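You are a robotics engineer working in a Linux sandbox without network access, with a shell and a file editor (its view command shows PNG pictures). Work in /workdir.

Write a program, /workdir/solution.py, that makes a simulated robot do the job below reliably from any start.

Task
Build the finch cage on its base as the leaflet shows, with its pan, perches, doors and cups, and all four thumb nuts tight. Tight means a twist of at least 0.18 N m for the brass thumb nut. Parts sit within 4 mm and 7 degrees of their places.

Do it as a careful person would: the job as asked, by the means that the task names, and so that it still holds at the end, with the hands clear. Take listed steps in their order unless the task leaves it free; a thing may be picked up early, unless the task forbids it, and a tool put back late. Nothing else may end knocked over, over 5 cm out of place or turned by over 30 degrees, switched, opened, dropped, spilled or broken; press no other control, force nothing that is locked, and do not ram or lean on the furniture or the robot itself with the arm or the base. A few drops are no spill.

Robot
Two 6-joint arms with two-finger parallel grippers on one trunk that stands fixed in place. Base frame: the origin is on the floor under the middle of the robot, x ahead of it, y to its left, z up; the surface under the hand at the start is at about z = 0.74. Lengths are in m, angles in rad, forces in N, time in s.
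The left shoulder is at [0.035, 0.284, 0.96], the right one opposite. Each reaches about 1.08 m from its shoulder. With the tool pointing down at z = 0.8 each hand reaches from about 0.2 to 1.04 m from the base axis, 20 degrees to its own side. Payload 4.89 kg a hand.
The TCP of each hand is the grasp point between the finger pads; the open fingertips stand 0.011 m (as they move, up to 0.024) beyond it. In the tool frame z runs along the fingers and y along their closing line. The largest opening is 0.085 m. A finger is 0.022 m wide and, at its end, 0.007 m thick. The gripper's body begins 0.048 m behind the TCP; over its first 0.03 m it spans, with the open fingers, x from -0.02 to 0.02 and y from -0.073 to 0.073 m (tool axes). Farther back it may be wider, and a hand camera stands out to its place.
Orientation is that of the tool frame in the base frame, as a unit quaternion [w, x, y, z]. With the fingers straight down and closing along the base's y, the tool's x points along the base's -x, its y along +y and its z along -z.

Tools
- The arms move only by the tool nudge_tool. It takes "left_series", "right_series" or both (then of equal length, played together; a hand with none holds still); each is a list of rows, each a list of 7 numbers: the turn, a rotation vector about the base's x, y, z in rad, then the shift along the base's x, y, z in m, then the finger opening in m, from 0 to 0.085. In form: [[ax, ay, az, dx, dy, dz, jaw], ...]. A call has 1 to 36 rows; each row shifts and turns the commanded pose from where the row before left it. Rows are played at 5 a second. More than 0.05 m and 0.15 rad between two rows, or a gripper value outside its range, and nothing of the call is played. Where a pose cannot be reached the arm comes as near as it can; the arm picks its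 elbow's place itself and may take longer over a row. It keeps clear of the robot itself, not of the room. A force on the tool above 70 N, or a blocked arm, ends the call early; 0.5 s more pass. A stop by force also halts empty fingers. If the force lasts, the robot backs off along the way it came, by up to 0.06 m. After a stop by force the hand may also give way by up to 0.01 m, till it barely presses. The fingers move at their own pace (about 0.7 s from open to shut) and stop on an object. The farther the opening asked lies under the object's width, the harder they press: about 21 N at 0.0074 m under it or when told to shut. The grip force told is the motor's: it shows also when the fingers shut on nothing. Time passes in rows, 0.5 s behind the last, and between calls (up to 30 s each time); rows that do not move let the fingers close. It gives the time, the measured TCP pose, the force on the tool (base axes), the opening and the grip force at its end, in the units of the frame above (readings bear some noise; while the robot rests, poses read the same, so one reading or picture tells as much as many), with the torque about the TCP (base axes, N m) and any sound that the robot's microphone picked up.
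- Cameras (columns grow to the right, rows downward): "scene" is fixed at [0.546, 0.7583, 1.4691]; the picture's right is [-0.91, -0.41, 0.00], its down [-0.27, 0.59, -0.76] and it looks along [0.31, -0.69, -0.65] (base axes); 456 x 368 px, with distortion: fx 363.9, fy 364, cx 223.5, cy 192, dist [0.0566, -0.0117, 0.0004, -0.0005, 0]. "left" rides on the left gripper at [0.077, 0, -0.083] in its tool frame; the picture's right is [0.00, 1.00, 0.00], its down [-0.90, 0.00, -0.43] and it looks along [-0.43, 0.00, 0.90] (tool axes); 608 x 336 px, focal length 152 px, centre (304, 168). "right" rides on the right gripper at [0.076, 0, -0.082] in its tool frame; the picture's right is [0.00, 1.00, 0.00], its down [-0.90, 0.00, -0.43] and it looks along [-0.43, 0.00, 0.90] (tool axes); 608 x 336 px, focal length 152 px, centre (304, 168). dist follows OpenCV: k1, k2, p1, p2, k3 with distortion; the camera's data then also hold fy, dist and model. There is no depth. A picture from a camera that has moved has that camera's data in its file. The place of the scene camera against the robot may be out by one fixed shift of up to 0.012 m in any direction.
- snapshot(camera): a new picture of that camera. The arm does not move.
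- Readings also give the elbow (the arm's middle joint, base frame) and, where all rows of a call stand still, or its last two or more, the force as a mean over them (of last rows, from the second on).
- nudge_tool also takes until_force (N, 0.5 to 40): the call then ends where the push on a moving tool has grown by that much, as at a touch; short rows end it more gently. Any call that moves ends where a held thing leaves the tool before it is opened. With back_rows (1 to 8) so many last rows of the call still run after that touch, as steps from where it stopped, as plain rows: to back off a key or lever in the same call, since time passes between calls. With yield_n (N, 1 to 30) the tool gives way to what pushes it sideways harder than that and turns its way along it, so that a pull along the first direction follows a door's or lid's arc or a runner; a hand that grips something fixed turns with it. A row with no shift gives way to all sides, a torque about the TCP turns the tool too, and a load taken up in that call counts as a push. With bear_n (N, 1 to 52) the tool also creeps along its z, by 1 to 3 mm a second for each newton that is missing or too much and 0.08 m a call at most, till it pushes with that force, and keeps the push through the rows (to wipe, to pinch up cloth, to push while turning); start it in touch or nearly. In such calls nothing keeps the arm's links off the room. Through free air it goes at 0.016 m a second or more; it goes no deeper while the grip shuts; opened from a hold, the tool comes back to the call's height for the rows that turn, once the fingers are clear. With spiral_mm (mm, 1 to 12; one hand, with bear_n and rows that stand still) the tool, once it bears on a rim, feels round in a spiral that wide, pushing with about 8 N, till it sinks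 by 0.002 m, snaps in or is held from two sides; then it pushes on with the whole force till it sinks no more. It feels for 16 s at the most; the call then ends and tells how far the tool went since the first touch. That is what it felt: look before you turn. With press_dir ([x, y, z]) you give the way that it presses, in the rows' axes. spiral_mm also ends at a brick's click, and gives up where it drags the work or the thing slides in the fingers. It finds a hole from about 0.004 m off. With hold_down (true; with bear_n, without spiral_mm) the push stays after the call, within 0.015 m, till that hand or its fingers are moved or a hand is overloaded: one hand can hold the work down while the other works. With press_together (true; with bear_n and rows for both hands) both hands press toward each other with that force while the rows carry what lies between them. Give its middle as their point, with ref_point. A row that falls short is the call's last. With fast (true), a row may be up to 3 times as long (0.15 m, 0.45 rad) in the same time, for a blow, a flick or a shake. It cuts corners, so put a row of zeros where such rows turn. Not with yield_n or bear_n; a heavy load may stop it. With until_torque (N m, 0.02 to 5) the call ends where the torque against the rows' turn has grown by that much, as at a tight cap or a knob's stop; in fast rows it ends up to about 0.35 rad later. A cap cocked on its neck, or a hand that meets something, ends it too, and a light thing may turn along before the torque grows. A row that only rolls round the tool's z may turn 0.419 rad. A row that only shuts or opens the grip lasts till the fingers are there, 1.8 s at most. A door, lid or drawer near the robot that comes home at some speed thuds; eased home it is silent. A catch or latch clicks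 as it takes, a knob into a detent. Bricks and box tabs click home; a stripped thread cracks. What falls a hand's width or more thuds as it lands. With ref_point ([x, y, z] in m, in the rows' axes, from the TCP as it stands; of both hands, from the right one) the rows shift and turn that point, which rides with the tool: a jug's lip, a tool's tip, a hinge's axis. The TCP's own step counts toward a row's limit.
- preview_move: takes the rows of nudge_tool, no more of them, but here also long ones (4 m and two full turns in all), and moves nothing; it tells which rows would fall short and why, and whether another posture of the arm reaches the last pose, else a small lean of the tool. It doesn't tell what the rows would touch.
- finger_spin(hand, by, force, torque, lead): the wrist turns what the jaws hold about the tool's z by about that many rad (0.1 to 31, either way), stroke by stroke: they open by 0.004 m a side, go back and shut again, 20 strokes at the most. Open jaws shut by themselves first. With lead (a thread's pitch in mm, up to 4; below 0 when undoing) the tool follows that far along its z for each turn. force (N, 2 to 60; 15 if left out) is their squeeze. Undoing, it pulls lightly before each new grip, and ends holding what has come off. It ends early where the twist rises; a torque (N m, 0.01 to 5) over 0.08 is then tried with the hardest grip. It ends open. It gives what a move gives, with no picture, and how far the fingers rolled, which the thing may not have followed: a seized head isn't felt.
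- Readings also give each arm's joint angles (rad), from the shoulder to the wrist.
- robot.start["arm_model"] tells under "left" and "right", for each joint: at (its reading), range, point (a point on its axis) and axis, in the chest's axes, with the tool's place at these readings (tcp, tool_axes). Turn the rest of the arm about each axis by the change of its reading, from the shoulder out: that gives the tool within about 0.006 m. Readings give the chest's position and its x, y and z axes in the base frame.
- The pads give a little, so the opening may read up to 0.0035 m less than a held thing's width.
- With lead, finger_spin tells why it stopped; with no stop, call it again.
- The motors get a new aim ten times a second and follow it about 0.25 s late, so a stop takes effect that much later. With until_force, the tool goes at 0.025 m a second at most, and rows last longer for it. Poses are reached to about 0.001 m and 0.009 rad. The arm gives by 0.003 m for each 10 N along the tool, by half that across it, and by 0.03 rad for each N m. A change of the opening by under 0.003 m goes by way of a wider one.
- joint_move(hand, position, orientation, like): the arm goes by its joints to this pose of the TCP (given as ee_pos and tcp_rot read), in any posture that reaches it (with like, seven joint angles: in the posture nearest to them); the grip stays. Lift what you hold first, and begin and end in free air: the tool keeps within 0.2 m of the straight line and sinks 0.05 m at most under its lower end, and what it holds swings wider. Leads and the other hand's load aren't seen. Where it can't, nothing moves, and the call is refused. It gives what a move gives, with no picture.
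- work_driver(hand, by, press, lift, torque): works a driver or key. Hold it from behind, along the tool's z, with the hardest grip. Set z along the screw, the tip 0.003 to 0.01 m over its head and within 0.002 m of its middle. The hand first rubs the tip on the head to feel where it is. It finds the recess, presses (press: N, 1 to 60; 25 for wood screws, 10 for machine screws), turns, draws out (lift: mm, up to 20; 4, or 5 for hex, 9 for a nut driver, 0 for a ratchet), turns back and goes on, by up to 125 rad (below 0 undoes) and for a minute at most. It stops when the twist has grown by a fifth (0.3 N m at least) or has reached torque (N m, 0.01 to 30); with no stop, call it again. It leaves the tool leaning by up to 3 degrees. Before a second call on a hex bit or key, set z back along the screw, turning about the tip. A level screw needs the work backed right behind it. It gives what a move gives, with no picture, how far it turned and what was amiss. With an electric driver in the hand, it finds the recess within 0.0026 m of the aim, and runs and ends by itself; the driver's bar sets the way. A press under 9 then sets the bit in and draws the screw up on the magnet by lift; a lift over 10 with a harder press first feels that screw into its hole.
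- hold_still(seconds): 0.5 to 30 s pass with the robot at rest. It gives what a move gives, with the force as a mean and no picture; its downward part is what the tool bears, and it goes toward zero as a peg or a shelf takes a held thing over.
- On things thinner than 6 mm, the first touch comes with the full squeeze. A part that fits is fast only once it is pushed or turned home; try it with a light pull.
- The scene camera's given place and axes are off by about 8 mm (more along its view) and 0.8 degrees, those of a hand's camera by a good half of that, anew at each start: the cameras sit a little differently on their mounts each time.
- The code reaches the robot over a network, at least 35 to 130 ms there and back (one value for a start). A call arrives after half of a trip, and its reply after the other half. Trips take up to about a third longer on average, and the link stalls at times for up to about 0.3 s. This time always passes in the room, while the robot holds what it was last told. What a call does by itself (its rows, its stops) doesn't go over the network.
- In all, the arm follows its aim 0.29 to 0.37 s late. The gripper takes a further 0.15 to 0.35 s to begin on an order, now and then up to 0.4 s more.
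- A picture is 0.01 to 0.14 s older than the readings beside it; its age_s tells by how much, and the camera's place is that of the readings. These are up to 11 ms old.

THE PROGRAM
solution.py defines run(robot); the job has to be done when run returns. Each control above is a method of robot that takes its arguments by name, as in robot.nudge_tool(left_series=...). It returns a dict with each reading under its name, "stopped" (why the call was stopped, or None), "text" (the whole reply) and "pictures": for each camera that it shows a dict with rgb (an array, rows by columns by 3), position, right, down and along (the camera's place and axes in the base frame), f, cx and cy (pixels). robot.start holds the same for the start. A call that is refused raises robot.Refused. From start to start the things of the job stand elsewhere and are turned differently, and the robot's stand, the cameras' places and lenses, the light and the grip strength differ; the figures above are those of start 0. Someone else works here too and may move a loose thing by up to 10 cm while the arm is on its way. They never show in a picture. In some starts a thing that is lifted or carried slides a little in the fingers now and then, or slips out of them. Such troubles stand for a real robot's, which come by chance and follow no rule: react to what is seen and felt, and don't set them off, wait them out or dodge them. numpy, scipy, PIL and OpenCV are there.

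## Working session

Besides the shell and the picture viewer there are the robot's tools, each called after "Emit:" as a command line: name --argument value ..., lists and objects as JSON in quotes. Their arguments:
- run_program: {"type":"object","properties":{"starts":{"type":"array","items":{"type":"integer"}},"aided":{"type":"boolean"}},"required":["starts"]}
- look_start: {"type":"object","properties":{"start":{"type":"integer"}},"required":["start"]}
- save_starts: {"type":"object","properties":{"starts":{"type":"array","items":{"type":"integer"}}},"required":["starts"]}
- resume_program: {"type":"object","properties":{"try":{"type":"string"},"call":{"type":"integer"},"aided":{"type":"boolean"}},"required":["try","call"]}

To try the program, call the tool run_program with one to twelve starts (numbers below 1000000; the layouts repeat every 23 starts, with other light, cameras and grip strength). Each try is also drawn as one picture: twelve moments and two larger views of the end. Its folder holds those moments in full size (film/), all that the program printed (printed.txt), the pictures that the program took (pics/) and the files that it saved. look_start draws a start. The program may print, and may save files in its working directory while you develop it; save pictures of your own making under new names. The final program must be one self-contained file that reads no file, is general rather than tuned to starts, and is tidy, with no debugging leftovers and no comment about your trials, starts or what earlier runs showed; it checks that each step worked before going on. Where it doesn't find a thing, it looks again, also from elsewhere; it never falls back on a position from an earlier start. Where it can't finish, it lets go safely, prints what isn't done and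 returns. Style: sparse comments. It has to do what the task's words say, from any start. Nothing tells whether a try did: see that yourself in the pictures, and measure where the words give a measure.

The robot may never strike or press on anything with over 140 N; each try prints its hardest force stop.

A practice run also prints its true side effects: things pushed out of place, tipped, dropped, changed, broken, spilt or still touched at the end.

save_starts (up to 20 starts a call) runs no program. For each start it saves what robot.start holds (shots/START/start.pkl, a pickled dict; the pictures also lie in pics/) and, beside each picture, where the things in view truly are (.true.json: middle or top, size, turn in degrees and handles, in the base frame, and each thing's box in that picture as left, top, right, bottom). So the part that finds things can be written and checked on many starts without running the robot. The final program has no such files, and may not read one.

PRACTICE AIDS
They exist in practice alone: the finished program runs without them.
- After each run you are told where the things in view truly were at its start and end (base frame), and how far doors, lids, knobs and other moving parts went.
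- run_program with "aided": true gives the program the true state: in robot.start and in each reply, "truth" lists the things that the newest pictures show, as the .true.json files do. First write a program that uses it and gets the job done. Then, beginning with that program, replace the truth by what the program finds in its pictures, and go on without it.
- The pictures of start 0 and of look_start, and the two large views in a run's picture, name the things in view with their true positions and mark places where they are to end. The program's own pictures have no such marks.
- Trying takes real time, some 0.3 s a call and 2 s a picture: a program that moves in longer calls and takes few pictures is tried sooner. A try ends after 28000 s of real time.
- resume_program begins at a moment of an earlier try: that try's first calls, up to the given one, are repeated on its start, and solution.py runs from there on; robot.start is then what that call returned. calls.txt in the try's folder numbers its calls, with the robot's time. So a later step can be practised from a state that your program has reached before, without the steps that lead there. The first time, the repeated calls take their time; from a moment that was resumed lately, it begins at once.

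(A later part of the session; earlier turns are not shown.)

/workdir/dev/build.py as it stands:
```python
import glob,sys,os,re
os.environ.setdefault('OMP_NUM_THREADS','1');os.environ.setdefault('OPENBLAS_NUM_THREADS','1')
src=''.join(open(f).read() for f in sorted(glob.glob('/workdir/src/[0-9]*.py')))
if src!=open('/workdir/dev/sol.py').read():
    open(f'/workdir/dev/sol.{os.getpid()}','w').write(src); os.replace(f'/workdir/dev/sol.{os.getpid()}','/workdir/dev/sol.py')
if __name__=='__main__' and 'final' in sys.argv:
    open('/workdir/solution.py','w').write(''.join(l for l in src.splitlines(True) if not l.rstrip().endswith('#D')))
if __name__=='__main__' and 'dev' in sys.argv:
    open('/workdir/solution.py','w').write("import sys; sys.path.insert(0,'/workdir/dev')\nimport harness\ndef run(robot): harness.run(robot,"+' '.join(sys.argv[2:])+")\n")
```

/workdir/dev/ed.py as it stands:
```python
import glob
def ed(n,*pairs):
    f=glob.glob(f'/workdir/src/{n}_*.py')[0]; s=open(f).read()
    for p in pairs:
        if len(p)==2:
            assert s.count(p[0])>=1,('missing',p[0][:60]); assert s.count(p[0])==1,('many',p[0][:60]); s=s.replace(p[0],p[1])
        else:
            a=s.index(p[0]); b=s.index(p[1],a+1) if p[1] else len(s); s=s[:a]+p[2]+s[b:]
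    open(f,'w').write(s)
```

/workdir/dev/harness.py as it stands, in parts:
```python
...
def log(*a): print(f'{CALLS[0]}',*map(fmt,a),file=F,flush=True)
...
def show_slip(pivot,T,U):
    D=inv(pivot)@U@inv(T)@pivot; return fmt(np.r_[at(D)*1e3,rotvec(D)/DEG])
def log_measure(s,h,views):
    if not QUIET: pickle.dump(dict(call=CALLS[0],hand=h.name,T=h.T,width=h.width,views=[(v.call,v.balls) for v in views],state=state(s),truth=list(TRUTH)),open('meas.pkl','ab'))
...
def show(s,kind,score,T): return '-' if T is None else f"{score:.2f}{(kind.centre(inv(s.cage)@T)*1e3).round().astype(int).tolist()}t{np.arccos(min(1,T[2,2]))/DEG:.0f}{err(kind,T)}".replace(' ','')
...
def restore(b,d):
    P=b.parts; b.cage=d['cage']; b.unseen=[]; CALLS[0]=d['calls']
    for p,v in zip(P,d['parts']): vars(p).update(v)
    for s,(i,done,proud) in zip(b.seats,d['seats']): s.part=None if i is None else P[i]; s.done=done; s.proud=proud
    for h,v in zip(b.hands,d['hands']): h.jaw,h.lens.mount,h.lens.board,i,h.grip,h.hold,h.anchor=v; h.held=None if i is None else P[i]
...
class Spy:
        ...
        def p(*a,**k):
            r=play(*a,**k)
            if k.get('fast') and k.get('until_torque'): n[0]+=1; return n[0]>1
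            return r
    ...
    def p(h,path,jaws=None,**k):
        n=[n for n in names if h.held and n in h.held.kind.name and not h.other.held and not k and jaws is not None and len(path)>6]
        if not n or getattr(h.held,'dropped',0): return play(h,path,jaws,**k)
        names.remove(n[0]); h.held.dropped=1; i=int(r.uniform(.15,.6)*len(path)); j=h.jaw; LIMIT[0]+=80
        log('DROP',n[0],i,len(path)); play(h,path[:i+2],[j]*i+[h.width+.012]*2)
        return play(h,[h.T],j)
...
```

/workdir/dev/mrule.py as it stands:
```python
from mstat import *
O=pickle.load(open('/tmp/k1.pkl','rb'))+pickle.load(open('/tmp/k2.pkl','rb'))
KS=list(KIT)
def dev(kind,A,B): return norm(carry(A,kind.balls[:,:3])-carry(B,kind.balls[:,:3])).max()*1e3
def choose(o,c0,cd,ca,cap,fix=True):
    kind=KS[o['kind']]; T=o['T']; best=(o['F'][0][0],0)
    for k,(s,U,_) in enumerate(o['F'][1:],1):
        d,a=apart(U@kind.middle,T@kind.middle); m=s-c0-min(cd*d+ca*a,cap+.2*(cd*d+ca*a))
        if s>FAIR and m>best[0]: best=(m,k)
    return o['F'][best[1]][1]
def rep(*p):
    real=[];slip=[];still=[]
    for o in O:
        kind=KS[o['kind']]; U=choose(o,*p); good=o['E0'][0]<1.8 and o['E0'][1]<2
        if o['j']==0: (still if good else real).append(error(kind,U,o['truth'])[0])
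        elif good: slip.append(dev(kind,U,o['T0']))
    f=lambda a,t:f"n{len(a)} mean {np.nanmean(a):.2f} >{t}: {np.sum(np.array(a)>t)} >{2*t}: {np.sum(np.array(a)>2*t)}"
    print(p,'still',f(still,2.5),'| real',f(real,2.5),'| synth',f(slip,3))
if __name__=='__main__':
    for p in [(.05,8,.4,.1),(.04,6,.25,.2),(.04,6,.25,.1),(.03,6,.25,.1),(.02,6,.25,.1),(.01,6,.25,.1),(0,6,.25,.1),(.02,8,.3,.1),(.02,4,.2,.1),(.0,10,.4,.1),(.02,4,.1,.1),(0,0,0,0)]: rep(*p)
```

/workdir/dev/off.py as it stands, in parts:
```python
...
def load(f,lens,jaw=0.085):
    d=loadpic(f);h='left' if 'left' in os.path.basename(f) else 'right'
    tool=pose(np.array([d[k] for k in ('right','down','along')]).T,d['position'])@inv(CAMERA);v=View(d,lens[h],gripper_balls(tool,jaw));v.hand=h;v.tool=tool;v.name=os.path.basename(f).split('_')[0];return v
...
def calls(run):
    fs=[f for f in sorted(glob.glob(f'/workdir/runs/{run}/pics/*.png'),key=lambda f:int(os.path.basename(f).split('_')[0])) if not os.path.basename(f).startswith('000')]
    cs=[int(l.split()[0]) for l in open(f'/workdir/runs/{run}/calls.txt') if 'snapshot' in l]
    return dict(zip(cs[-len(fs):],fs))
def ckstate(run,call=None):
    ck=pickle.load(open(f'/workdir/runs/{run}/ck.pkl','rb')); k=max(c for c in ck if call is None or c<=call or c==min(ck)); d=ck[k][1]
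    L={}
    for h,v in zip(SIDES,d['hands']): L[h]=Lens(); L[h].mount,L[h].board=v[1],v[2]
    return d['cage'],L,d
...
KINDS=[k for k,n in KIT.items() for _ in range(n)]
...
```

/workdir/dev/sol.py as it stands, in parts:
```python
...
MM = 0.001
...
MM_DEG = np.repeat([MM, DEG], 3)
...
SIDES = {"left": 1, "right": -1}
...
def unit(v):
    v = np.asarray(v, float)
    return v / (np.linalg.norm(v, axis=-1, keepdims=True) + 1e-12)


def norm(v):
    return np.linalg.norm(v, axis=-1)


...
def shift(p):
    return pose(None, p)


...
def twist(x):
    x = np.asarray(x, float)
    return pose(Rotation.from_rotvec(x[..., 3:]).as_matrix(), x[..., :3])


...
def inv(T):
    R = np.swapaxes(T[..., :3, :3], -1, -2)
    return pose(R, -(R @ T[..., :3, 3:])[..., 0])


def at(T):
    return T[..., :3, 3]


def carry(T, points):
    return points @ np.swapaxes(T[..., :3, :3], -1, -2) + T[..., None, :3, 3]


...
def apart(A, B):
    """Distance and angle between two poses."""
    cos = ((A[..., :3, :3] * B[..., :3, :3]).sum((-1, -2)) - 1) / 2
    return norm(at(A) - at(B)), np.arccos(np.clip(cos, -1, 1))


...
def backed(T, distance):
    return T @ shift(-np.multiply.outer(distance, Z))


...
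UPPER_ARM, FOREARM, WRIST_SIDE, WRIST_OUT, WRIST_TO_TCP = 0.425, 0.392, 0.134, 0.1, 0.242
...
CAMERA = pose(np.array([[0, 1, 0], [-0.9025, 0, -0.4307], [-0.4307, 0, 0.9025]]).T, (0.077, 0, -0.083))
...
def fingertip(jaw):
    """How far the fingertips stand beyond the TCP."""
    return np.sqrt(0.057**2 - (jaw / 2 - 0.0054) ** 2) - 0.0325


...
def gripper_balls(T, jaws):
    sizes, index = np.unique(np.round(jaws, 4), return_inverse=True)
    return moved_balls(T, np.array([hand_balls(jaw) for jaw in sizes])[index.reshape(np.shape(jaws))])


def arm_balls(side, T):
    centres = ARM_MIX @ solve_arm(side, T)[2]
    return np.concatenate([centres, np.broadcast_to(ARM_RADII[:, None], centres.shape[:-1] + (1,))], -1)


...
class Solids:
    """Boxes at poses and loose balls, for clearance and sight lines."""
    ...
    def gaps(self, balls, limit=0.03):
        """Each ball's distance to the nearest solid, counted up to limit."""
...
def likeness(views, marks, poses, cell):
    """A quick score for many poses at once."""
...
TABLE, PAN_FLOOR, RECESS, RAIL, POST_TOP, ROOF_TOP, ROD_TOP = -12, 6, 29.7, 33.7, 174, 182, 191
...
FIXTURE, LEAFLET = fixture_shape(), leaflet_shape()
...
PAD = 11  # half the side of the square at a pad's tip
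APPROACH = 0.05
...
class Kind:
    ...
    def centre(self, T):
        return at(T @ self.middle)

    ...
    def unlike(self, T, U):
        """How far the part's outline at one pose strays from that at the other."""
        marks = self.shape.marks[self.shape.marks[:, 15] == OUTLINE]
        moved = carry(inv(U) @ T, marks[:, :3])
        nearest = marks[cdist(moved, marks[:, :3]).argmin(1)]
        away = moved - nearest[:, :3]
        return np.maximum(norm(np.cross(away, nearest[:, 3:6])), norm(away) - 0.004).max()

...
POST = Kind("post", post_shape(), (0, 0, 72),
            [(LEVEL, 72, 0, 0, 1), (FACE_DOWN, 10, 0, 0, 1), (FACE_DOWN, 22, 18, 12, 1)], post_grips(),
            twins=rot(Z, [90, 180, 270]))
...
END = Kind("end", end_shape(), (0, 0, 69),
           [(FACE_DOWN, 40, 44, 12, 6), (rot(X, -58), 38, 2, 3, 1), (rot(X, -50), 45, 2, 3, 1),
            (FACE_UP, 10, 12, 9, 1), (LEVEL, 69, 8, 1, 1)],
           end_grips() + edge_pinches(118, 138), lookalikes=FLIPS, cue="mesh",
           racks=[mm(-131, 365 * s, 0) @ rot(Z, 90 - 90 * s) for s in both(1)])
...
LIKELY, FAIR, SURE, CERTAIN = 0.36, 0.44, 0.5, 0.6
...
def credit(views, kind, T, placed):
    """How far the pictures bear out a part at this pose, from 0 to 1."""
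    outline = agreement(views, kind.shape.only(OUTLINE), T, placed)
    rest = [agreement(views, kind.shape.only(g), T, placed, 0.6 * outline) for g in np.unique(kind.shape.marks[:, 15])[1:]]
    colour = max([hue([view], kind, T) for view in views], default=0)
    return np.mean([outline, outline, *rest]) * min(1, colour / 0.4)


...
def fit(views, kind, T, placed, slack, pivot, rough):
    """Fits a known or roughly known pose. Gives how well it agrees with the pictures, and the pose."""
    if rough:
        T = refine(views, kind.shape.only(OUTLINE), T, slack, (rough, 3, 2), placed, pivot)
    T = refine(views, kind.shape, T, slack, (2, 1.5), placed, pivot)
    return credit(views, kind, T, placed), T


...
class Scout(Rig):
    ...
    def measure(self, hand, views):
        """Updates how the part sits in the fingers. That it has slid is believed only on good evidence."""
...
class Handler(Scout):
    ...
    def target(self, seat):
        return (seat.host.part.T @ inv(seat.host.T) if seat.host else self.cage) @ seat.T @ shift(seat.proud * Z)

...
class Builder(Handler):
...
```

```bash
cd /workdir/runs/023_start25; ls; awk '$1>=143 && $1<=156' log.txt | cut -c1-230; grep -n "leant\|forearm" *.txt *.json 2>/dev/null | cut -c1-400 | head; sed -n 135,207p /workdir/src/10_geom.py
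```

```text
calls.txt
ck.pkl
film
film.png
log.txt
meas.pkl
pics
printed.txt
solution.py
truth.txt
143   mv 282s l 10 uf4 [-5.8 198.8 35.0] e [0.2 -0.1 9.2] 0.39 F [-0.7 0.1 1.2] w33.6 F!
144   mv 283s l 5  [-6.2 200.7 75.6] e [0.1 0.3 0.2] 0.16 F [-0.6 -0.3 -0.5] w33.6 
144 TROUBLE the fingers did not get hold of the post
144 == rear left post 283s cpu62 21:36
145   mv 287s l 11  [60.4 207.3 71.6] e [0.3 -0.5 -0.1] 0.37 F [-0.6 -0.1 -0.1] w59.5 
147   mv 289s l 8  [51.6 182.3 80.4] e [-0.6 0.7 0.3] 0.26 F [0.4 0.5 0.7] w59.5 
148 track post 0.67[36,176,10]t90E[0,-1,-1]
148 near 0.70[38,177,10]t91E[2,-1,-1] 0.49[-6,197,10]t90E[-41,20,-1]
148 pick post right 2.78 at[18.6 0.0 101.7] z[-0.9 0.0 -0.5] skew0 open34 world z[0.5 -0.2 -0.8] x[0.7 -0.4 0.5]
149   mv 295s l 15  [-239.2 430.5 309.0] e [0.2 -0.2 0.0] 0.37 F [-0.2 -0.1 -0.3] w59.5 
150   mv 301s r 27  [-16.2 196.3 69.9] e [-0.8 -0.3 -0.2] 0.28 F [0.4 0.5 -0.1] w34.2 
151 confirm 0.79 True 0.51[38,177,10]t91E[2,-1,-1]
152   mv 304s r 11 uf4 [10.9 188.5 28.6] e [0.9 -0.2 0.9] 0.17 F [-0.7 1.1 2.3] w34.2  NOTE the right forearm leant on something, up to 14 N
153   mv 306s r 1  [10.6 188.4 29.0] e [-0.3 -0.1 0.4] 0.25 F [-0.2 -1.7 4.5] w20.2 
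154   mv 308s r 5  [10.9 187.9 68.1] e [0.3 -0.5 -0.9] 0.25 F [0.5 0.0 -1.2] w20.2 
154 put rear right post right tool z [-0.0 0.9 -0.5] x [0.0 -0.5 -0.9]
155   mv 314s r 23  [65.6 -119.5 313.5] e [0.6 0.3 -0.4] 0.37 F [-0.8 -0.6 -1.2] w20.2 
156   mv 318s l 18  [-11.6 -81.8 326.6] e [-0.7 -0.3 -0.2] 0.37 F [0.5 1.1 1.0] w59.5 
log.txt:131:152   mv 304s r 11 uf4 [10.9 188.5 28.6] e [0.9 -0.2 0.9] 0.17 F [-0.7 1.1 2.3] w34.2  NOTE the right forearm leant on something, up to 14 N
    flip = np.array([1.0, side, 1])
    R = T[..., :3, :3] * flip * flip[:, None]
    wrist = at(T) * flip - SHOULDER - WRIST_TO_TCP * R[..., 2]
    span = np.maximum(np.hypot(wrist[..., 0], wrist[..., 1]), WRIST_SIDE)
    pan = np.arctan2(wrist[..., 1], wrist[..., 0]) + np.arcsin(WRIST_SIDE / span)
    out = np.stack([np.cos(pan), np.sin(pan), 0 * pan], -1)
    across = np.cross(Z, out)
    B = np.stack([out, across, np.broadcast_to(Z, out.shape)], -2) @ R @ DOWN[:3, :3]
    pitch = np.arctan2(B[..., 0, 2], B[..., 2, 2])
    inner = wrist + WRIST_SIDE * across - WRIST_OUT * (
        np.cos(pitch)[..., None] * out - np.sin(pitch)[..., None] * Z)
    dist = norm(inner)
    bend = np.arccos(np.clip((dist**2 - UPPER_ARM**2 - FOREARM**2) / (2 * UPPER_ARM * FOREARM), -1, 1))
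    lift = np.arctan2((inner * out).sum(-1), inner[..., 2]) - np.arctan2(
        FOREARM * np.sin(bend), UPPER_ARM + FOREARM * np.cos(bend))
    elbow = UPPER_ARM * (np.sin(lift)[..., None] * out + np.cos(lift)[..., None] * Z)
    q = np.stack([-pan, lift, bend, lift + bend - pitch, np.arccos(np.clip(B[..., 1, 2], -1, 1)),
                  np.arctan2(B[..., 1, 0], B[..., 1, 1])], -1)
    points = np.stack([elbow, inner, inner - WRIST_SIDE * across, wrist], -2)
    return q, UPPER_ARM + FOREARM - dist, (points + SHOULDER) * flip


def tool_pose(side, q):
    pan, lift, bend, nod, swing, roll = np.moveaxis(q, -1, 0) / DEG
    T = (shift(SHOULDER) @ rot(Z, -pan) @ rot(Y, lift) @ shift(UPPER_ARM * Z) @ rot(Y, bend) @ shift(FOREARM * Z)
         @ rot(Y, -nod) @ shift((WRIST_OUT, -WRIST_SIDE, 0)) @ rot(X, swing - 90) @ shift(-WRIST_TO_TCP * Z)
         @ rot(Z, roll) @ DOWN)
    return mirrored(T, side)


def fingertip(jaw):
    """How far the fingertips stand beyond the TCP."""
    return np.sqrt(0.057**2 - (jaw / 2 - 0.0054) ** 2) - 0.0325


@functools.cache
def hand_balls(jaw):
    """The gripper and its camera as balls (x, y, z, radius) in the tool frame; pads first."""
    h, tip = jaw / 2 / MM, fingertip(jaw) / MM
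    pads = [(x, s * (h + 3.8), tip - z, 3.8) for s in (1, -1) for x in (-7.8, 0, 7.8)
            for z in (3.2, 10, 17, 24, 31)]
    crank = np.array([55 + h / 6, -63 - h * 0.56])
    knuckle = np.array([h + 25.5, tip - 51])
    links = [(x, h + 8, tip - 42, 8) for x in (-11, 0, 11)]
    links += [(x, h + 17, tip - 46, 7.5) for x in (-6, 6)]
    links += [(x, *(knuckle + t * (crank - knuckle)), 8) for x in (-6, 6) for t in (0, 0.33, 0.66, 1)]
    links += [(x, (h + 21) / 2, (tip - 122) / 2, 10) for x in (-10, 10)]
    links += [(x, -y, z, r) for x, y, z, r in links]
    body = [(0, 20, -88, 31), (0, -20, -88, 31), (0, 0, -112, 43), (0, 0, -145, 43), (0, 0, -180, 44),
            (0, 0, -215, 46), (0, 0, -255, 50), (54, 0, -111, 13), (80, 0, -98.5, 22)]
    return np.array(pads + links + body) * MM


PAD_BALLS = 30
ARM_MIX = np.array([[1 - t, t, 0, 0] for t in np.linspace(0, 1, 8)]
                   + [[0, 1.2, -0.2, 0], [0, 0.5, 0.5, 0], [0, 0, 1.15, -0.15], [0, 0, 0.55, 0.45]])
ARM_RADII = np.array([0.07, 0.055] + [0.048] * 5 + [0.05] * 5)


def moved_balls(T, balls):
    centres = carry(T, balls[..., :3])
    return np.concatenate([centres, np.broadcast_to(balls[..., 3:], centres.shape[:-1] + (1,))], -1)


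def gripper_balls(T, jaws):
    sizes, index = np.unique(np.round(jaws, 4), return_inverse=True)
    return moved_balls(T, np.array([hand_balls(jaw) for jaw in sizes])[index.reshape(np.shape(jaws))])


def arm_balls(side, T):
    centres = ARM_MIX @ solve_arm(side, T)[2]
    return np.concatenate([centres, np.broadcast_to(ARM_RADII[:, None], centres.shape[:-1] + (1,))], -1)
```

```bash
cd /workdir/dev; python3 - <<'E'
from off import *
run='023_start25'; C,L,d=ckstate(run,144); c=calls(run)
v=load(c[151],L); T0=v.tool; T=backed(T0,-APPROACH)
P=[(FIXTURE.boxes,C)]+[(k.shape.boxes,p['T']) for k,p in zip(KINDS,d['parts']) if p['T'] is not None]
for U in (T0,T):
  B=arm_balls(-1,U); print(np.c_[carry(inv(C),B[:,:3])*1e3,B[:,3]*1e3,Solids(P).gaps(B,.2)*1e3].round(0))
print([(k.name,(at(inv(C)@p['T'])*1e3).round()) for k,p in zip(KINDS,d['parts']) if p['T'] is not None and k in(POST,END)])
print(ROD_TOP, FOREARM)
E
ls ../runs/023_start25/film
```

```text
[[-460. -141.  323.   70.  200.]
 [-415. -111.  311.   55.  200.]
 [-369.  -80.  298.   48.  200.]
 [-324.  -50.  286.   48.  200.]
 [-279.  -20.  273.   48.  191.]
 [-233.   11.  261.   48.  152.]
 [-188.   41.  248.   48.   97.]
 [-142.   71.  236.   50.   41.]
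 [-127.   49.  236.   50.   39.]
 [-180.  127.  236.   50.   73.]
 [-228.  175.  230.   50.  131.]
 [-182.  206.  252.   50.  116.]]
[[-445. -143.  267.   70.  200.]
 [-399. -113.  257.   55.  200.]
 [-352.  -84.  246.   48.  200.]
 [-306.  -54.  235.   48.  195.]
 [-260.  -25.  224.   48.  160.]
 [-213.    5.  214.   48.  126.]
 [-167.   34.  203.   48.   70.]
 [-120.   64.  192.   50.   13.]
 [-106.   41.  192.   50.   18.]
 [-156.  120.  192.   50.   41.]
 [-204.  169.  187.   50.  102.]
 [-157.  199.  209.   50.   83.]]
[('post', array([   5., -287.,   -0.])), ('post', array([-28., 210.,   9.])), ('post', array([   5., -225.,   -0.])), ('post', array([  5., 287.,  -0.])), ('end', array([-130.,  365.,    1.])), ('end', array([ -77., -448.,  -10.]))]
191 0.392
00_0s.png
01_36s.png
02_112s.png
03_163s.png
04_279s.png
05_389s.png
06_602s.png
07_843s.png
08_1040s.png
09_1221s.png
10_1510s.png
11_1718s.png
```

View /workdir/start0/pics/000_scene.png

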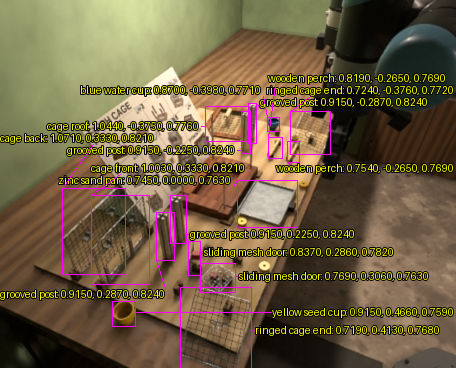

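```bash
cd /workdir/runs; grep -h "NOTE" */log.txt | sed 's/.*NOTE//' | sed 's/[0-9.]\+/N/g' | sort | uniq -c | sort -rn | head -12; grep "leant" */log.txt | cut -c1-220; sed -n 150,153p 023_start25/calls.txt | cut -c1-300; cat ../dev/fake.py
```

```text
    363  hardest press of base, trunk or arm so far: N N
     44  stops so far: N
     39  right hand out of reach, approached as far as the arm can: row N (row N: the arm would meet the robot's body; short by N m and N rad)
      8  heard: thud
      4  the right tool went since the first touch: [N, N, N]
      4  the left tool went since the first touch: [N, N, N]
      3  the right tool went since the first touch: [N, -N, -N]
      3  the right tool went since the first touch: [-N, -N, -N]
      2  '+e for e in extra])
      1  the right tool went since the first touch: [N, -N, N]
      1  the right forearm leant on something, up to N N
      1  the left tool went since the first touch: [N, N, -N]
016_start2/log.txt:191   mv 310s l 15  [0.6 225.6 118.5] e [-0.3 1.3 0.2] 0.37 F [0.3 1.0 -0.5] w31.8  NOTE the left forearm leant on something, up to 51 N NOTE hardest press of base, trunk or arm so far: 51 N
018_start16/log.txt:432   mv 813s r 2  [-116.3 -47.1 137.2] e [-12.0 -0.8 9.3] 3.45 F [0.3 -0.9 0.1] w14.1 STOP stopped in row 2 (right hand): the arm was blocked (forearm on something outside); the commanded pose is now
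018_start16/log.txt:433   mv 817s r 26 uf2.5 [-122.1 -47.6 133.9] e [-17.8 -1.3 27.0] 2.16 F [-0.2 0.0 0.2] w14.1 STOP stopped in row 12 (right hand): the arm was blocked (forearm on something outside); the commanded pos
018_start16/log.txt:437   mv 820s r 4 uf3 [-134.2 -47.4 136.4] e [-12.0 1.5 16.6] 7.32 F [-0.3 -0.1 0.1] w14.1 STOP stopped in row 3 (right hand): the arm was blocked (forearm on something outside); the commanded pose is
018_start16/log.txt:438   mv 822s r 2  [-142.7 -47.3 132.9] e [-20.5 1.6 13.0] 4.81 F [0.2 -0.4 -0.7] w14.1 STOP stopped in row 2 (right hand): the arm was blocked; the commanded pose is now the measured one NOTE the rig
018_start16/log.txt:439   mv 826s r 31 uf2.5 [-136.9 -49.1 117.5] e [-14.7 -0.2 18.7] 2.76 F [-4.1 -1.7 -2.2] w14.1 STOP stopped in row 16 (right hand): the arm was blocked (forearm on something outside); the commanded p
018_start16/log.txt:440   mv 827s r 1  [-136.7 -48.8 117.8] e [0.2 0.3 -3.0] 0.14 F [-0.2 0.4 -0.7] w14.1  NOTE the right forearm leant on something, up to 48 N NOTE stops so far: 5
018_start16/log.txt:443   mv 829s r 4 uf3 [-136.6 -48.0 115.9] e [-14.3 -3.9 -4.6] 3.12 F [0.8 -0.5 0.5] w14.1 STOP stopped in row 3 (right hand): the arm was blocked (forearm on something outside); the commanded pose is
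018_start16/log.txt:444   mv 830s r 1  [-147.5 -47.3 114.1] e [-25.2 -3.2 -6.5] 3.12 F [-0.1 0.5 0.2] w14.1 STOP stopped in row 1 (right hand): the arm was blocked (forearm on something outside); the commanded pose is no
018_start16/log.txt:449   mv 835s r 5 uf3 [-139.7 -45.9 120.8] e [-21.1 0.6 1.2] 2.69 F [-5.0 -2.1 -2.6] w14.1 STOP stopped in row 4 (right hand): the arm was blocked (forearm on something outside); the commanded pose is
018_start16/log.txt:450   mv 836s r 2  [-140.0 -45.3 119.6] e [-21.4 1.2 0.0] 2.69 F [0.8 0.3 -0.4] w14.1 STOP stopped in row 2 (right hand): the arm was blocked (forearm on something outside); the commanded pose is now 
018_start16/log.txt:451   mv 837s r 24 uf2.5 [-139.8 -43.9 116.7] e [-21.2 2.6 18.1] 2.77 F [0.1 0.0 0.0] w14.1 STOP stopped in row 4 (right hand): the arm was blocked (forearm on something outside); the commanded pose i
018_start16/log.txt:452   mv 838s r 1  [-139.4 -43.7 116.8] e [0.4 0.2 -3.8] 0.20 F [0.9 0.0 0.6] w14.1  NOTE the right forearm leant on something, up to 56 N NOTE stops so far: 10
018_start16/log.txt:455   mv 840s r 5 uf3 [-139.3 -43.0 116.6] e [-22.1 1.9 -2.6] 2.96 F [0.3 0.7 -0.4] w14.1 STOP stopped in row 3 (right hand): the arm was blocked (forearm on something outside); the commanded pose is 
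018_start16/log.txt:456   mv 842s r 2  [-149.4 -42.6 113.8] e [-32.2 2.3 -5.5] 3.11 F [0.4 0.0 -0.3] w14.1 STOP stopped in row 2 (right hand): the arm was blocked (forearm on something outside); the commanded pose is now
018_start16/log.txt:468   mv 854s r 3  [-115.6 -43.2 133.7] e [-13.0 0.2 12.8] 3.74 F [0.1 0.1 0.4] w14.1 STOP stopped in row 3 (right hand): the arm was blocked (forearm on something outside); the commanded pose is now 
018_start16/log.txt:469   mv 858s r 28 uf2.5 [-121.9 -43.6 130.4] e [-19.3 -0.2 30.5] 2.66 F [-0.2 -1.1 -0.1] w14.1 STOP stopped in row 12 (right hand): the arm was blocked (forearm on something outside); the commanded p
018_start16/log.txt:473   mv 862s r 3 uf3 [-132.6 -44.8 135.5] e [-13.4 3.2 12.9] 7.27 F [0.0 -0.4 -0.5] w14.1 STOP stopped in row 3 (right hand): the arm was blocked (forearm on something outside); the commanded pose is
018_start16/log.txt:474   mv 864s r 2  [-140.4 -44.9 134.5] e [-21.2 3.1 11.9] 5.16 F [-0.5 0.3 0.3] w14.1 STOP stopped in row 2 (right hand): the arm was blocked (forearm on something outside); the commanded pose is now
018_start16/log.txt:475   mv 868s r 31 uf2.5 [-144.8 -45.4 119.1] e [-25.6 2.6 17.4] 3.07 F [-0.3 -0.3 -0.7] w14.1 STOP stopped in row 16 (right hand): the arm was blocked (forearm on something outside); the commanded po
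018_start16/log.txt:479   mv 872s r 2  [-130.2 -43.7 130.1] e [-18.3 1.3 -3.1] 0.35 F [0.4 0.1 -0.6] w14.1 STOP stopped in row 2 (right hand): the arm was blocked (forearm on something outside); the commanded pose is now
023_start25/log.txt:152   mv 304s r 11 uf4 [10.9 188.5 28.6] e [0.9 -0.2 0.9] 0.17 F [-0.7 1.1 2.3] w34.2  NOTE the right forearm leant on something, up to 14 N
150 301.4 s nudge_tool
151 301.4 s snapshot
152 304.4 s nudge_tool
153 305.8 s nudge_tool
# kinematic test of the planner: python3 fake.py layout.. 
from off import *
import harness,traceback
from harness import log
import sol
class Fake:
    Refused=RuntimeError
    def __init__(s):
        s.start=dict(pickle.load(open('/workdir/shots/0/start.pkl','rb'))); s.t=0; s.state=dict(s.start); s.b=None; s.turned=0; s.want=None
    def nudge_tool(s,**kw):
        for h in SIDES:
            if h+'_series' in kw:
                w,x,y,z=s.state[h+'_tcp_rot']; T=pose(Rotation.from_quat([x,y,z,w]).as_matrix(),s.state[h+'_ee_pos']); stop=None
                for r in kw[h+'_series']:
                    k=3 if kw.get('fast') else 1
                    assert norm(r[:3])<=.15*k and norm(r[3:6])<=.05*k,r
                    s.t+=.2
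                    if 'until_torque' in kw:
                        s.turned+=norm(r[:3])
                        if s.turned>6.1*2*np.pi: stop='torque grew'; break
                    T=pose((turn(r[:3])@T)[:3,:3],at(T)+r[3:6])
                hand=[x for x in s.b.hands if x.name==h][0]
                q=Rotation.from_matrix(T[:3,:3]).as_quat(); s.state[h+'_tcp_rot']=[q[3],*q[:3]]; s.state[h+'_ee_pos']=at(T)
                W=[w for w in WIDTHS if abs(max(0,w-SQUEEZE)-r[6])<1e-6]
                s.state[h+'_width']=r[6] if not W else hand.hold['width'] if hand.held else s.want if s.want in W and len(kw[h+'_series'])==1 else r[6]
        s.t+=.7
        return dict(s.state,stopped=stop,time_s=s.t)
WIDTHS=sorted({float(w) for k in KIT for w in k.grips['width']})
class B(Builder):
    def snap(s,h): return type('V',(),dict(T=h.T@CAMERA))
    def locate(s,p):
        if p.T is None:
            if p.fell_from is None: raise Trouble('unknown')
            p.T=s.lastT; p.fell_from=None
        v=s.look(p.kind.points(p.T),2)
        if len(v)<2: s.notes.append('fewviews '+p.kind.name)
        return v
    def confirm(s,*a): pass
    def measure(s,*a): pass
    def follow_base(s,*a): pass
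    def refit(s,*a): return 1
    def in_place(s,*a): return True
    def take_measure(s,*a): pass
    def start_thread(s,h,seat,home): s.slide(h,home()); return True
    def tighten(s,seat): return True
    def feel(s,h,goal,*a): return super().feel(h,shift(-.038*Z)@h.T if apart(goal,h.T)[0]>.29 else goal,*a)
    def let_go(s,h): s.lastT=h.T@h.grip; super().let_go(h)
    def close_on(s,h,p,T,g): s.fake.want=float(g['width']); s.fake.turned=0; super().close_on(h,p,T,g)
    def hand_over(s,g,seats): s.notes.append('HO:'+g.held.kind.name); return super().hand_over(g,seats)
    def aim(s,*a):
        r=super().aim(*a)
        if not r: s.notes.append('noaim')
        elif a[0].other.held: log('watch',norm(at(a[0].T@CAMERA)-a[1].mean(0)),unit(at(a[0].T@CAMERA)-a[1].mean(0))@a[0].other.T[:3,1])
        return r
    def add(s,seats):
        try: super().add(seats)
        except Trouble as t:
            if os.environ.get('DBG'): raise KeyError(s)
            s.notes.append(f'[{seats[0].name}: {t}]'); raise
def make(n):
    f=Fake(); b=B(harness.Spy(f)); f.b=b; b.fake=f; b.notes=[]; b.unseen=[]
    b.cage,Ts=pickle.load(open(f'/workdir/dev/layouts/{n}.pkl','rb'))
    for p,T in zip(b.parts,Ts): p.T=T
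    return b
def skip(b,seats):
    for h in b.hands: h.held=None
    for s in seats:
        if not s.part: s.part=[p for p in b.parts if p.kind is s.kind and not p.built][0]
        s.part.T=b.target(s); s.part.built=s.done=True
sol.print=lambda *a:None
harness.QUIET=True
if __name__=='__main__':
  only=[a for a in sys.argv[1:] if not a.isdigit()]
  for n in [a for a in sys.argv[1:] if a.isdigit()]:
    harness.F=open(f'/tmp/fake{n}.log','w'); b=make(n); t=time.time(); allseats=b.seats
    for g in list(b.steps):
        b.seats=g; b.steps=[g]; kind=g[0].kind
        if not only or any(o in kind.name for o in only):
            try: b.build()
            except Trouble: b.notes.append('FAILED '+kind.name)
        skip(b,b.seats)
    print(n,f'cpu{time.time()-t:.0f} sim{b.fake.t:.0f}',*[k+(f'x{c}' if (c:=len(list(g)))>1 else '') for k,g in itertools.groupby(b.notes)],flush=True)
```

```bash
cd /workdir/runs; grep -c "meet the robot" */log.txt | grep -v ":0"; grep "meet the robot" 02[23]*/log.txt | cut -c1-330 | head -8; awk '$1>=424 && $1<=432' 018_start16/log.txt | cut -c1-200
```

```text
018_start19/log.txt:39
424 inhand 2 0.49 [-4.3 -0.0 -0.1 0.1 9.3 0.1] SLID 0.65 [-4.3 -0.0 -0.1 0.1 9.3 0.1] [-70,-45,128]t10E[2,0,7]
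424 base 0.75 0.77 [0.2 -0.3 0.0]
425   mv 806s r 2 uf3 [-105.1 -46.1 134.5] e [-0.5 1.8 5.9] 8.21 F [0.8 -0.3 -0.5] w14.1 F!
426   mv 807s r 2  [-106.9 -47.6 129.6] e [-2.3 0.3 1.0] 0.42 F [-4.9 0.2 2.0] w14.1 
427   mv 809s r 18 uf2.5 [-106.4 -47.7 128.5] e [-1.9 0.2 20.9] 0.16 F [-0.9 -0.4 1.5] w14.1 F!
427 probe 4 -3.92 [-71,-47,126]t1E[3,0,8]
428   mv 810s r 1  [-106.4 -47.7 131.2] e [0.0 0.0 -0.3] 0.23 F [-0.1 0.8 0.3] w14.1 
430 inhand 2 0.49 [0.7 -0.0 0.5 -0.1 9.0 -0.4] SLID 0.64 [0.7 -0.0 0.5 -0.1 9.0 -0.4] [-71,-47,124]t10E[3,-1,5]
430 base 0.75 0.80 [0.4 -0.3 0.0]
431   mv 811s r 2 uf3 [-106.7 -47.3 131.4] e [-2.4 -1.1 3.5] 8.04 F [0.4 0.0 0.0] w14.1 F!
432   mv 813s r 2  [-116.3 -47.1 137.2] e [-12.0 -0.8 9.3] 3.45 F [0.3 -0.9 0.1] w14.1 STOP stopped in row 2 (right hand): the arm was blocked (forearm on something outside); the commanded pose is now
```

```bash
cd /workdir/dev; python3 - <<'E'
from off import *
run='018_start16'; C,L,d=ckstate(run,400); c=calls(run)
for k,f in c.items():
    if 428<k<482 and 'right' in f:
        T=load(f,L).tool; B=arm_balls(-1,T); print(k,T[:3,2],(Solids([(FIXTURE.boxes,C)]).gaps(B,.2)*1e3).round(0), (carry(inv(C),B[[0,7,9,11],:3])*1e3).round().tolist())
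E
grep -n "leant" -B3 -A2 ../runs/016_start2/log.txt | cut -c1-200
```

```text
430 [ 0.99  0.04 -0.1 ] [200. 200. 200. 200. 200. 146.  92.  36.  31.  47.  53.  90.] [[-447.0, -224.0, 426.0], [-322.0, -190.0, 56.0], [-340.0, -126.0, 56.0], [-353.0, -60.0, 100.0]]
436 [1.   0.03 0.02] [200. 200. 200. 200. 182. 127.  73.  21.  16.  37.  38.  80.] [[-439.0, -215.0, 406.0], [-326.0, -183.0, 33.0], [-344.0, -118.0, 33.0], [-364.0, -54.0, 78.0]]
442 [0.99 0.02 0.14] [200. 200. 200. 190. 136.  84.  36.   3.  -4.   3. -11.  48.] [[-420.0, -207.0, 362.0], [-324.0, -178.0, -17.0], [-343.0, -114.0, -17.0], [-369.0, -52.0, 28.0]]
448 [0.99 0.02 0.15] [200. 200. 200. 194. 140.  88.  40.   6.   0.   6.  -9.  50.] [[-422.0, -205.0, 365.0], [-328.0, -176.0, -14.0], [-347.0, -112.0, -14.0], [-374.0, -50.0, 30.0]]
454 [0.99 0.03 0.15] [200. 200. 200. 187. 133.  81.  34.  -1.  -4.  -1. -16.  44.] [[-420.0, -203.0, 358.0], [-324.0, -174.0, -21.0], [-344.0, -110.0, -21.0], [-370.0, -48.0, 24.0]]
460 [0.99 0.03 0.15] [200. 200. 200. 192. 138.  86.  40.   3.   2.   3. -12.  47.] [[-422.0, -202.0, 362.0], [-330.0, -173.0, -17.0], [-350.0, -109.0, -17.0], [-376.0, -48.0, 27.0]]
466 [ 0.99  0.01 -0.13] [200. 200. 200. 200. 200. 150.  95.  38.  34.  50.  57.  93.] [[-451.0, -218.0, 428.0], [-320.0, -180.0, 61.0], [-339.0, -116.0, 61.0], [-352.0, -50.0, 105.0]]
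472 [ 1.    0.02 -0.  ] [200. 200. 200. 200. 182. 128.  74.  22.  16.  38.  38.  80.] [[-440.0, -212.0, 406.0], [-326.0, -177.0, 33.0], [-345.0, -113.0, 33.0], [-364.0, -49.0, 78.0]]
478 [0.99 0.02 0.13] [200. 200. 200. 200. 149.  97.  49.  13.   6.  13.  -2.  58.] [[-426.0, -204.0, 373.0], [-334.0, -175.0, -7.0], [-353.0, -111.0, -7.0], [-379.0, -49.0, 38.0]]
185-187 == front left post 300s cpu41
186-188   mv 303s r 10  [-241.0 -329.9 308.9] e [-1.1 0.0 -0.5] 0.42 F [0.3 -0.7 -0.8] w31.6 
187-189   mv 306s l 11  [-57.7 279.3 118.3] e [-0.4 -0.7 -0.0] 0.09 F [0.7 -0.6 0.7] w31.8 
188:191   mv 310s l 15  [0.6 225.6 118.5] e [-0.3 1.3 0.2] 0.37 F [0.3 1.0 -0.5] w31.8  NOTE the left forearm leant on something, up to 51 N NOTE hardest press of base, trunk or arm so far: 51 N
189-192 track post 0.73[7,286,72]t0
190-192 pick post left 0.65 at[7.9 0.0 116.6] z[-0.8 0.0 -0.6] skew0 open34 world z[0.8 0.0 -0.6] x[-0.6 -0.0 -0.8]
```

```bash
cd /workdir/dev; python3 - <<'E'
from ed import ed
ed(10,("ARM_RADII = np.array([0.07, 0.055] + [0.048] * 5 + [0.05] * 5)","ARM_RADII = np.array([0.07] + [0.06] * 6 + [0.07] * 2 + [0.058] * 3)"))
ed(70,("Solids([], body).gaps(arm).min() > 0.025","Solids([], body).gaps(arm).min() > 0.018"))
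E
python3 build.py; (python3 fake.py 0 1 2 3 4 5 6 7 8 9 10 > /tmp/f1.txt 2>&1 &); timeout 560 python3 fake.py 11 12 13 14 15 16 17 18 19 20 21 22 > /tmp/f2.txt 2>&1; cat /tmp/f1.txt /tmp/f2.txt | cut -c1-250
```

```text
0 cpu16 sim779 HO:door [front right thumb nut: unknown]x8 FAILED thumb nut
1 cpu21 sim861 HO:end HO:doorx2
2 cpu17 sim824 HO:doorx2
3 cpu12 sim793 HO:doorx2
4 cpu16 sim812 HO:doorx2
5 cpu19 sim782 HO:doorx2
6 cpu16 sim789 HO:doorx2
7 cpu19 sim794 HO:doorx2
8 cpu20 sim798 HO:doorx2
9 cpu22 sim851 HO:doorx2
10 cpu22 sim790 HO:door
11 cpu19 sim778 HO:doorx2
12 cpu21 sim786 HO:doorx2
13 cpu15 sim828 HO:doorx2
14 cpu15 sim804 HO:doorx2
15 cpu16 sim782 HO:doorx2
16 cpu22 sim801 HO:doorx2
17 cpu21 sim784 HO:doorx2
18 cpu21 sim834 HO:doorx2
19 cpu21 sim852 HO:endx2 HO:doorx2
20 cpu19 sim835 HO:doorx2
21 cpu24 sim817 HO:doorx2
22 cpu22 sim792 HO:doorx2
```

```bash
cd /workdir/dev; python3 - <<'E'
import mrule
from mrule import *
c0=mrule.choose
for th in (-9,0,.03,.06,.1,.2):
    def ch(o,*p):
        U=c0(o,*p); f=[f for f in o['F'] if f[1] is U][0]; oth=~np.array(o['own']); T=o['T']; pivot=o['pivot']
        if f is not o['F'][0] and np.max(np.array(f[2])[oth])<np.max(np.array(o['F'][0][2])[oth])+th:
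            sight = unit(at(pivot) - at(o['hT'] @ CAMERA)); U = shift(sight * (sight @ (at(pivot) - at(U @ inv(T) @ pivot)))) @ U
        return U
    mrule.choose=ch; print(th,end=' '); rep(.025,8,.3,.1)
E
```

```text
-9 (0.025, 8, 0.3, 0.1) still n101 mean 1.05 >2.5: 3 >5.0: 0 | real n30 mean 1.98 >2.5: 8 >5.0: 1 | synth n202 mean 3.33 >3: 76 >6: 20
0 (0.025, 8, 0.3, 0.1) still n101 mean 1.05 >2.5: 3 >5.0: 0 | real n30 mean 1.97 >2.5: 8 >5.0: 1 | synth n202 mean 3.35 >3: 79 >6: 20
0.03 (0.025, 8, 0.3, 0.1) still n101 mean 1.05 >2.5: 3 >5.0: 0 | real n30 mean 1.96 >2.5: 8 >5.0: 1 | synth n202 mean 3.41 >3: 84 >6: 20
0.06 (0.025, 8, 0.3, 0.1) still n101 mean 1.05 >2.5: 3 >5.0: 0 | real n30 mean 1.99 >2.5: 8 >5.0: 1 | synth n202 mean 3.43 >3: 86 >6: 20
0.1 (0.025, 8, 0.3, 0.1) still n101 mean 1.05 >2.5: 3 >5.0: 0 | real n30 mean 1.98 >2.5: 8 >5.0: 1 | synth n202 mean 3.50 >3: 89 >6: 21
0.2 (0.025, 8, 0.3, 0.1) still n101 mean 1.01 >2.5: 1 >5.0: 0 | real n30 mean 2.13 >2.5: 9 >5.0: 1 | synth n202 mean 3.80 >3: 103 >6: 27
```

```bash
cd /workdir/dev; python3 - <<'E'
from ed import ed
ed(45,('def settle(views','''def rival_fits(views, kind, T, placed, slack, pivot, random):
    """Fits from T and from the likeliest of the poses that lie several slacks away from it."""
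    poses = pivot @ twist(random.normal(size=(3000, 6)) * 3 * slack * MM_DEG) @ inv(pivot) @ T
    starts = [T]
    for U in poses[np.argsort(-likeness(views, kind.outline, poses, 4))[:100]]:
        if len(starts) < 9 and all(kind.unlike(U, start) > 0.003 for start in starts):
            starts.append(U)
    return [fit(views, kind, start, placed, slack, pivot, 5) for start in starts]


def settle(views'''))
ed(60,('    def measure(self','    def follow_base','''    def measure(self, hand, views, caution=1):
        """Updates how the part sits in the fingers. The farther it would have slid, the more evidence that takes."""
        def worth(rival):
            dist, angle = apart(rival[1] @ kind.middle, np.array([T, last]) @ kind.middle)
            stretch = np.mean(8 * dist + 0.3 * angle)
            return rival[0] - caution * (0.025 + min(stretch, 0.1 + 0.2 * stretch))

        log_measure(self, hand, views)  #D
        kind, T, last, placed = hand.held.kind, hand.T @ hand.anchor, hand.T @ hand.grip, self.placed()
        pivot = backed(hand.T, PAD * MM - fingertip(hand.width))
        rock = 0.1 if hand.hold["flat"] else 2
        snug, loose = np.array([0.3, 0.1, 0.3, rock, 0.2 + rock, rock]), np.array([2, 0.02, 2, rock, 3, rock])
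        score, best = fit(views, kind, T, placed, snug, pivot, 3)
        rival, U = max(rival_fits(views, kind, last, placed, loose, pivot, self.random), key=worth)
        if rival > FAIR and worth((rival, U)) > score:
            others = [view for view in views if view.lens is not hand.lens]
            if credit(others, kind, U, placed) < credit(others, kind, best, placed) + 0.03:
                sight = unit(at(pivot) - at(hand.T @ CAMERA))  # the hand's own camera cannot judge the distance
                U = shift(sight * (sight @ (at(pivot) - at(U @ inv(T) @ pivot)))) @ U
            best = U
        log("inhand", len(views), score, show_slip(pivot, T, best), "SLID" if best is U else "", rival, show_slip(pivot, T, U), show(self, kind, 0, best)[4:])  #D
        hand.grip = inv(hand.T) @ best

'''))
E
cat > tchk.py <<'E'
from off import *
import harness,re
class R0:
    start=pickle.load(open('/workdir/shots/0/start.pkl','rb')); Refused=RuntimeError
harness.QUIET=True; harness.F=open('/dev/null','w')
def checks(run):
    c=calls(run); ck=pickle.load(open(f'/workdir/runs/{run}/ck.pkl','rb'))
    for l in open(f'/workdir/runs/{run}/log.txt'):
        m=re.match(r'(\d+) check ([a-z ]+) \d',l)
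        if not m: continue
        n=int(m[1]); later=[k for k in ck if k>=n]
        b=Builder(R0); harness.restore(b,ck[min(later) if later else max(ck)][1]); seat=[s for s in b.seats if s.name==m[2]][0]
        if seat.part is None: seat.part=[p for p in b.parts if p.kind is seat.kind and not p.built][0]
        V=[load(c[k],{h.name:h.lens for h in b.hands},.04) for k in sorted(k for k in c if k<=n)[-2:]]
        if V[0].hand!=V[1].hand:
            for v,w in (V,V[::-1]):
                B=np.vstack([v.balls,gripper_balls(w.tool,.04),arm_balls(SIDES[w.hand],w.tool)]); v.balls=B[carry(inv(v.given),B[:,:3])[:,2]>0]
        yield n,b,seat,V,l.split('E')[-1].strip()
if __name__=='__main__':
  for run in sys.argv[1:]:
    for n,b,seat,V,E in checks(run):
        kind,T=seat.kind,b.target(seat); P=b.placed(seat.part); piv=shift(kind.centre(T))
        s,U=fit(V,kind,T,P,kind.play,piv,3); R=[r for r in rival_fits(V,kind,T,P,2*kind.play*[1,1,1,.5,.5,.5],piv,b.random) if norm(kind.centre(r[1])-kind.centre(T))>.004]
        r,W=max(R,key=lambda r:r[0]) if R else (0,T)
        if r>s-.03 or s<.45: print(run[-2:],n,seat.name,'%.2f'%s,((kind.centre(U)-kind.centre(T))*1e3).round(1),'rival %.2f'%r,((kind.centre(W)-kind.centre(T))*1e3).round(1),'E',E,flush=True)
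E
(python3 tchk.py 022_start8 022_start10 022_start18 > /tmp/k1.txt 2>&1 &); time python3 tchk.py 022_start20 023_start25 023_start34 023_start38; cat /tmp/k1.txt
```

```text
20 95 rear left post 0.74 [ 0.   0.8 -1.1] rival 0.79 [ 0.4  1.9 -3.9] E [0,0,-1]
20 211 front 0.62 [0.4 0.6 0.4] rival 0.59 [ 0.1  0.3 -4.8] E [0,-1,-2]
20 277 right perch 0.67 [ 1.  -0.4  1.2] rival 0.72 [-4.7 -0.3  1.5] E [2,0,-1]
20 370 right door 0.48 [ 0.9  0.3 -0.5] rival 0.62 [16.3  0.1 -1.7] E [0,0,-1]
20 424 rear left thumb nut 0.72 [ 1.   0.5 -0.6] rival 0.75 [ 4.2  2.7 -2.2] E 424 check rear left thumb nut 0.75 [1.1 0.7 -0.7] [-0.5 0.9 0.0] [65,100,196]t0
25 291 rear left post 0.59 [ 0.8 -0.4  0.1] rival 0.77 [13.1  1.1 -7.3] E [-12,0,-1]
25 474 right perch 0.63 [-0.2 -1.2  1.3] rival 0.69 [-5.3 -3.4 -5.8] E [0,1,-1]
25 533 left door 0.43 [0.3 0.2 0.3] rival 0.45 [-10.1   5.4  -1.9] E [1,0,-1]
25 621 right door 0.49 [ 0.2  0.9 -0.6] rival 0.53 [ 8.2  2.9 -0.4] E [1,-1,0]
25 691 rear left thumb nut 0.62 [ 1.9 -0.4 -0.3] rival 0.68 [ 3.7  1.2 -1.5] E 691 check rear left thumb nut 0.62 [2.0 -0.3 -0.4] [-0.5 0.6 0.1] [65,100,196]t0
34 244 right end 0.70 [ 0.  -0.2  0.2] rival 0.67 [ 0.9 -4.8 -6.5] E [-1,0,-1]
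34 337 left door 0.50 [-0.1  0.3  0.4] rival 0.55 [ 8.5 -6.8  1.1] E [0,1,-1]
34 369 right door 0.56 [ 1.2  0.8 -0.7] rival 0.59 [-10.8  -9.7  -0.6] E [1,0,0]
34 450 rear right thumb nut 0.70 [-0.8  0.2 -1.2] rival 0.69 [-0.5  6.  -3.9] E 450 check rear right thumb nut 0.69 [-0.6 0.5 -1.3] [-0.4 0.9 -0.0] [65,-100,196]t0
34 481 rear left thumb nut 0.75 [ 0.2  0.6 -0.6] rival 0.73 [ 2.8  3.  -2.1] E 481 check rear left thumb nut 0.77 [0.3 0.6 -0.6] [-0.8 0.0 -0.0] [65,100,196]t0
t8 119 pan 0.62 [-0.1 -0.8  0.1] rival 0.62 [-4.2 -0.9  4.7] E [0,0,1]
t8 457 right door 0.52 [-0.1 -0.1  0.2] rival 0.51 [-12.9  -8.7  -1.9] E [0,0,0]
t8 510 rear left thumb nut 0.81 [ 0.5  2.3 -1.6] rival 0.82 [ 1.1  3.3 -2.3] E 510 check rear left thumb nut 0.76 [0.2 1.9 -1.3] [-1.3 -0.2 -0.1] [65,100,196]t0
t8 647 yellow cup 0.64 [ 0.6 -0.6 -2. ] rival 0.65 [ 4.5  2.  -3.7] E [0,0,-1]
10 364 right perch 0.74 [ 0.  -0.9  1.1] rival 0.75 [-6.   1.   7.5] E [-1,1,-1]
10 385 left perch 0.76 [-0.5  0.1  0.4] rival 0.73 [-6.1  0.2  0.2] E [-3,-1,-1]
10 417 left door 0.49 [-0.5 -0.2 -0.4] rival 0.59 [ 6.6  0.3 -6.6] E [1,0,-1]
10 450 right door 0.51 [1.2 0.3 0.5] rival 0.52 [-15.8  -7.4   1.6] E [2,-1,0]
10 503 rear left thumb nut 0.72 [ 1.4  0.  -0.4] rival 0.69 [ 4.1  1.6 -1.8] E 503 check rear left thumb nut 0.73 [1.1 -0.1 -0.4] [-0.4 0.4 0.0] [65,100,196]t0
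18 133 rear right post 0.62 [ 0.  -0.9 -0. ] rival 0.62 [ 2.9  0.  -6.7] E [0,1,-1]
18 384 right door 0.49 [ 1.2 -0.5  0.1] rival 0.54 [-10.5  -4.5  -2.4] E [-1,0,0]
18 438 rear left thumb nut 0.80 [-0.2  1.5 -1.4] rival 0.84 [ 0.9  4.6 -3.2] E 438 check rear left thumb nut 0.76 [-0.4 1.0 -1.1] [-0.8 0.8 -0.1] [65,100,196]t0
18 574 yellow cup 0.76 [-0.8 -1.1 -2. ] rival 0.76 [-0.2  3.7 -1.7] E [0,1,-1]
real	0m44.057s
user	0m42.405s
sys	0m1.132s
```

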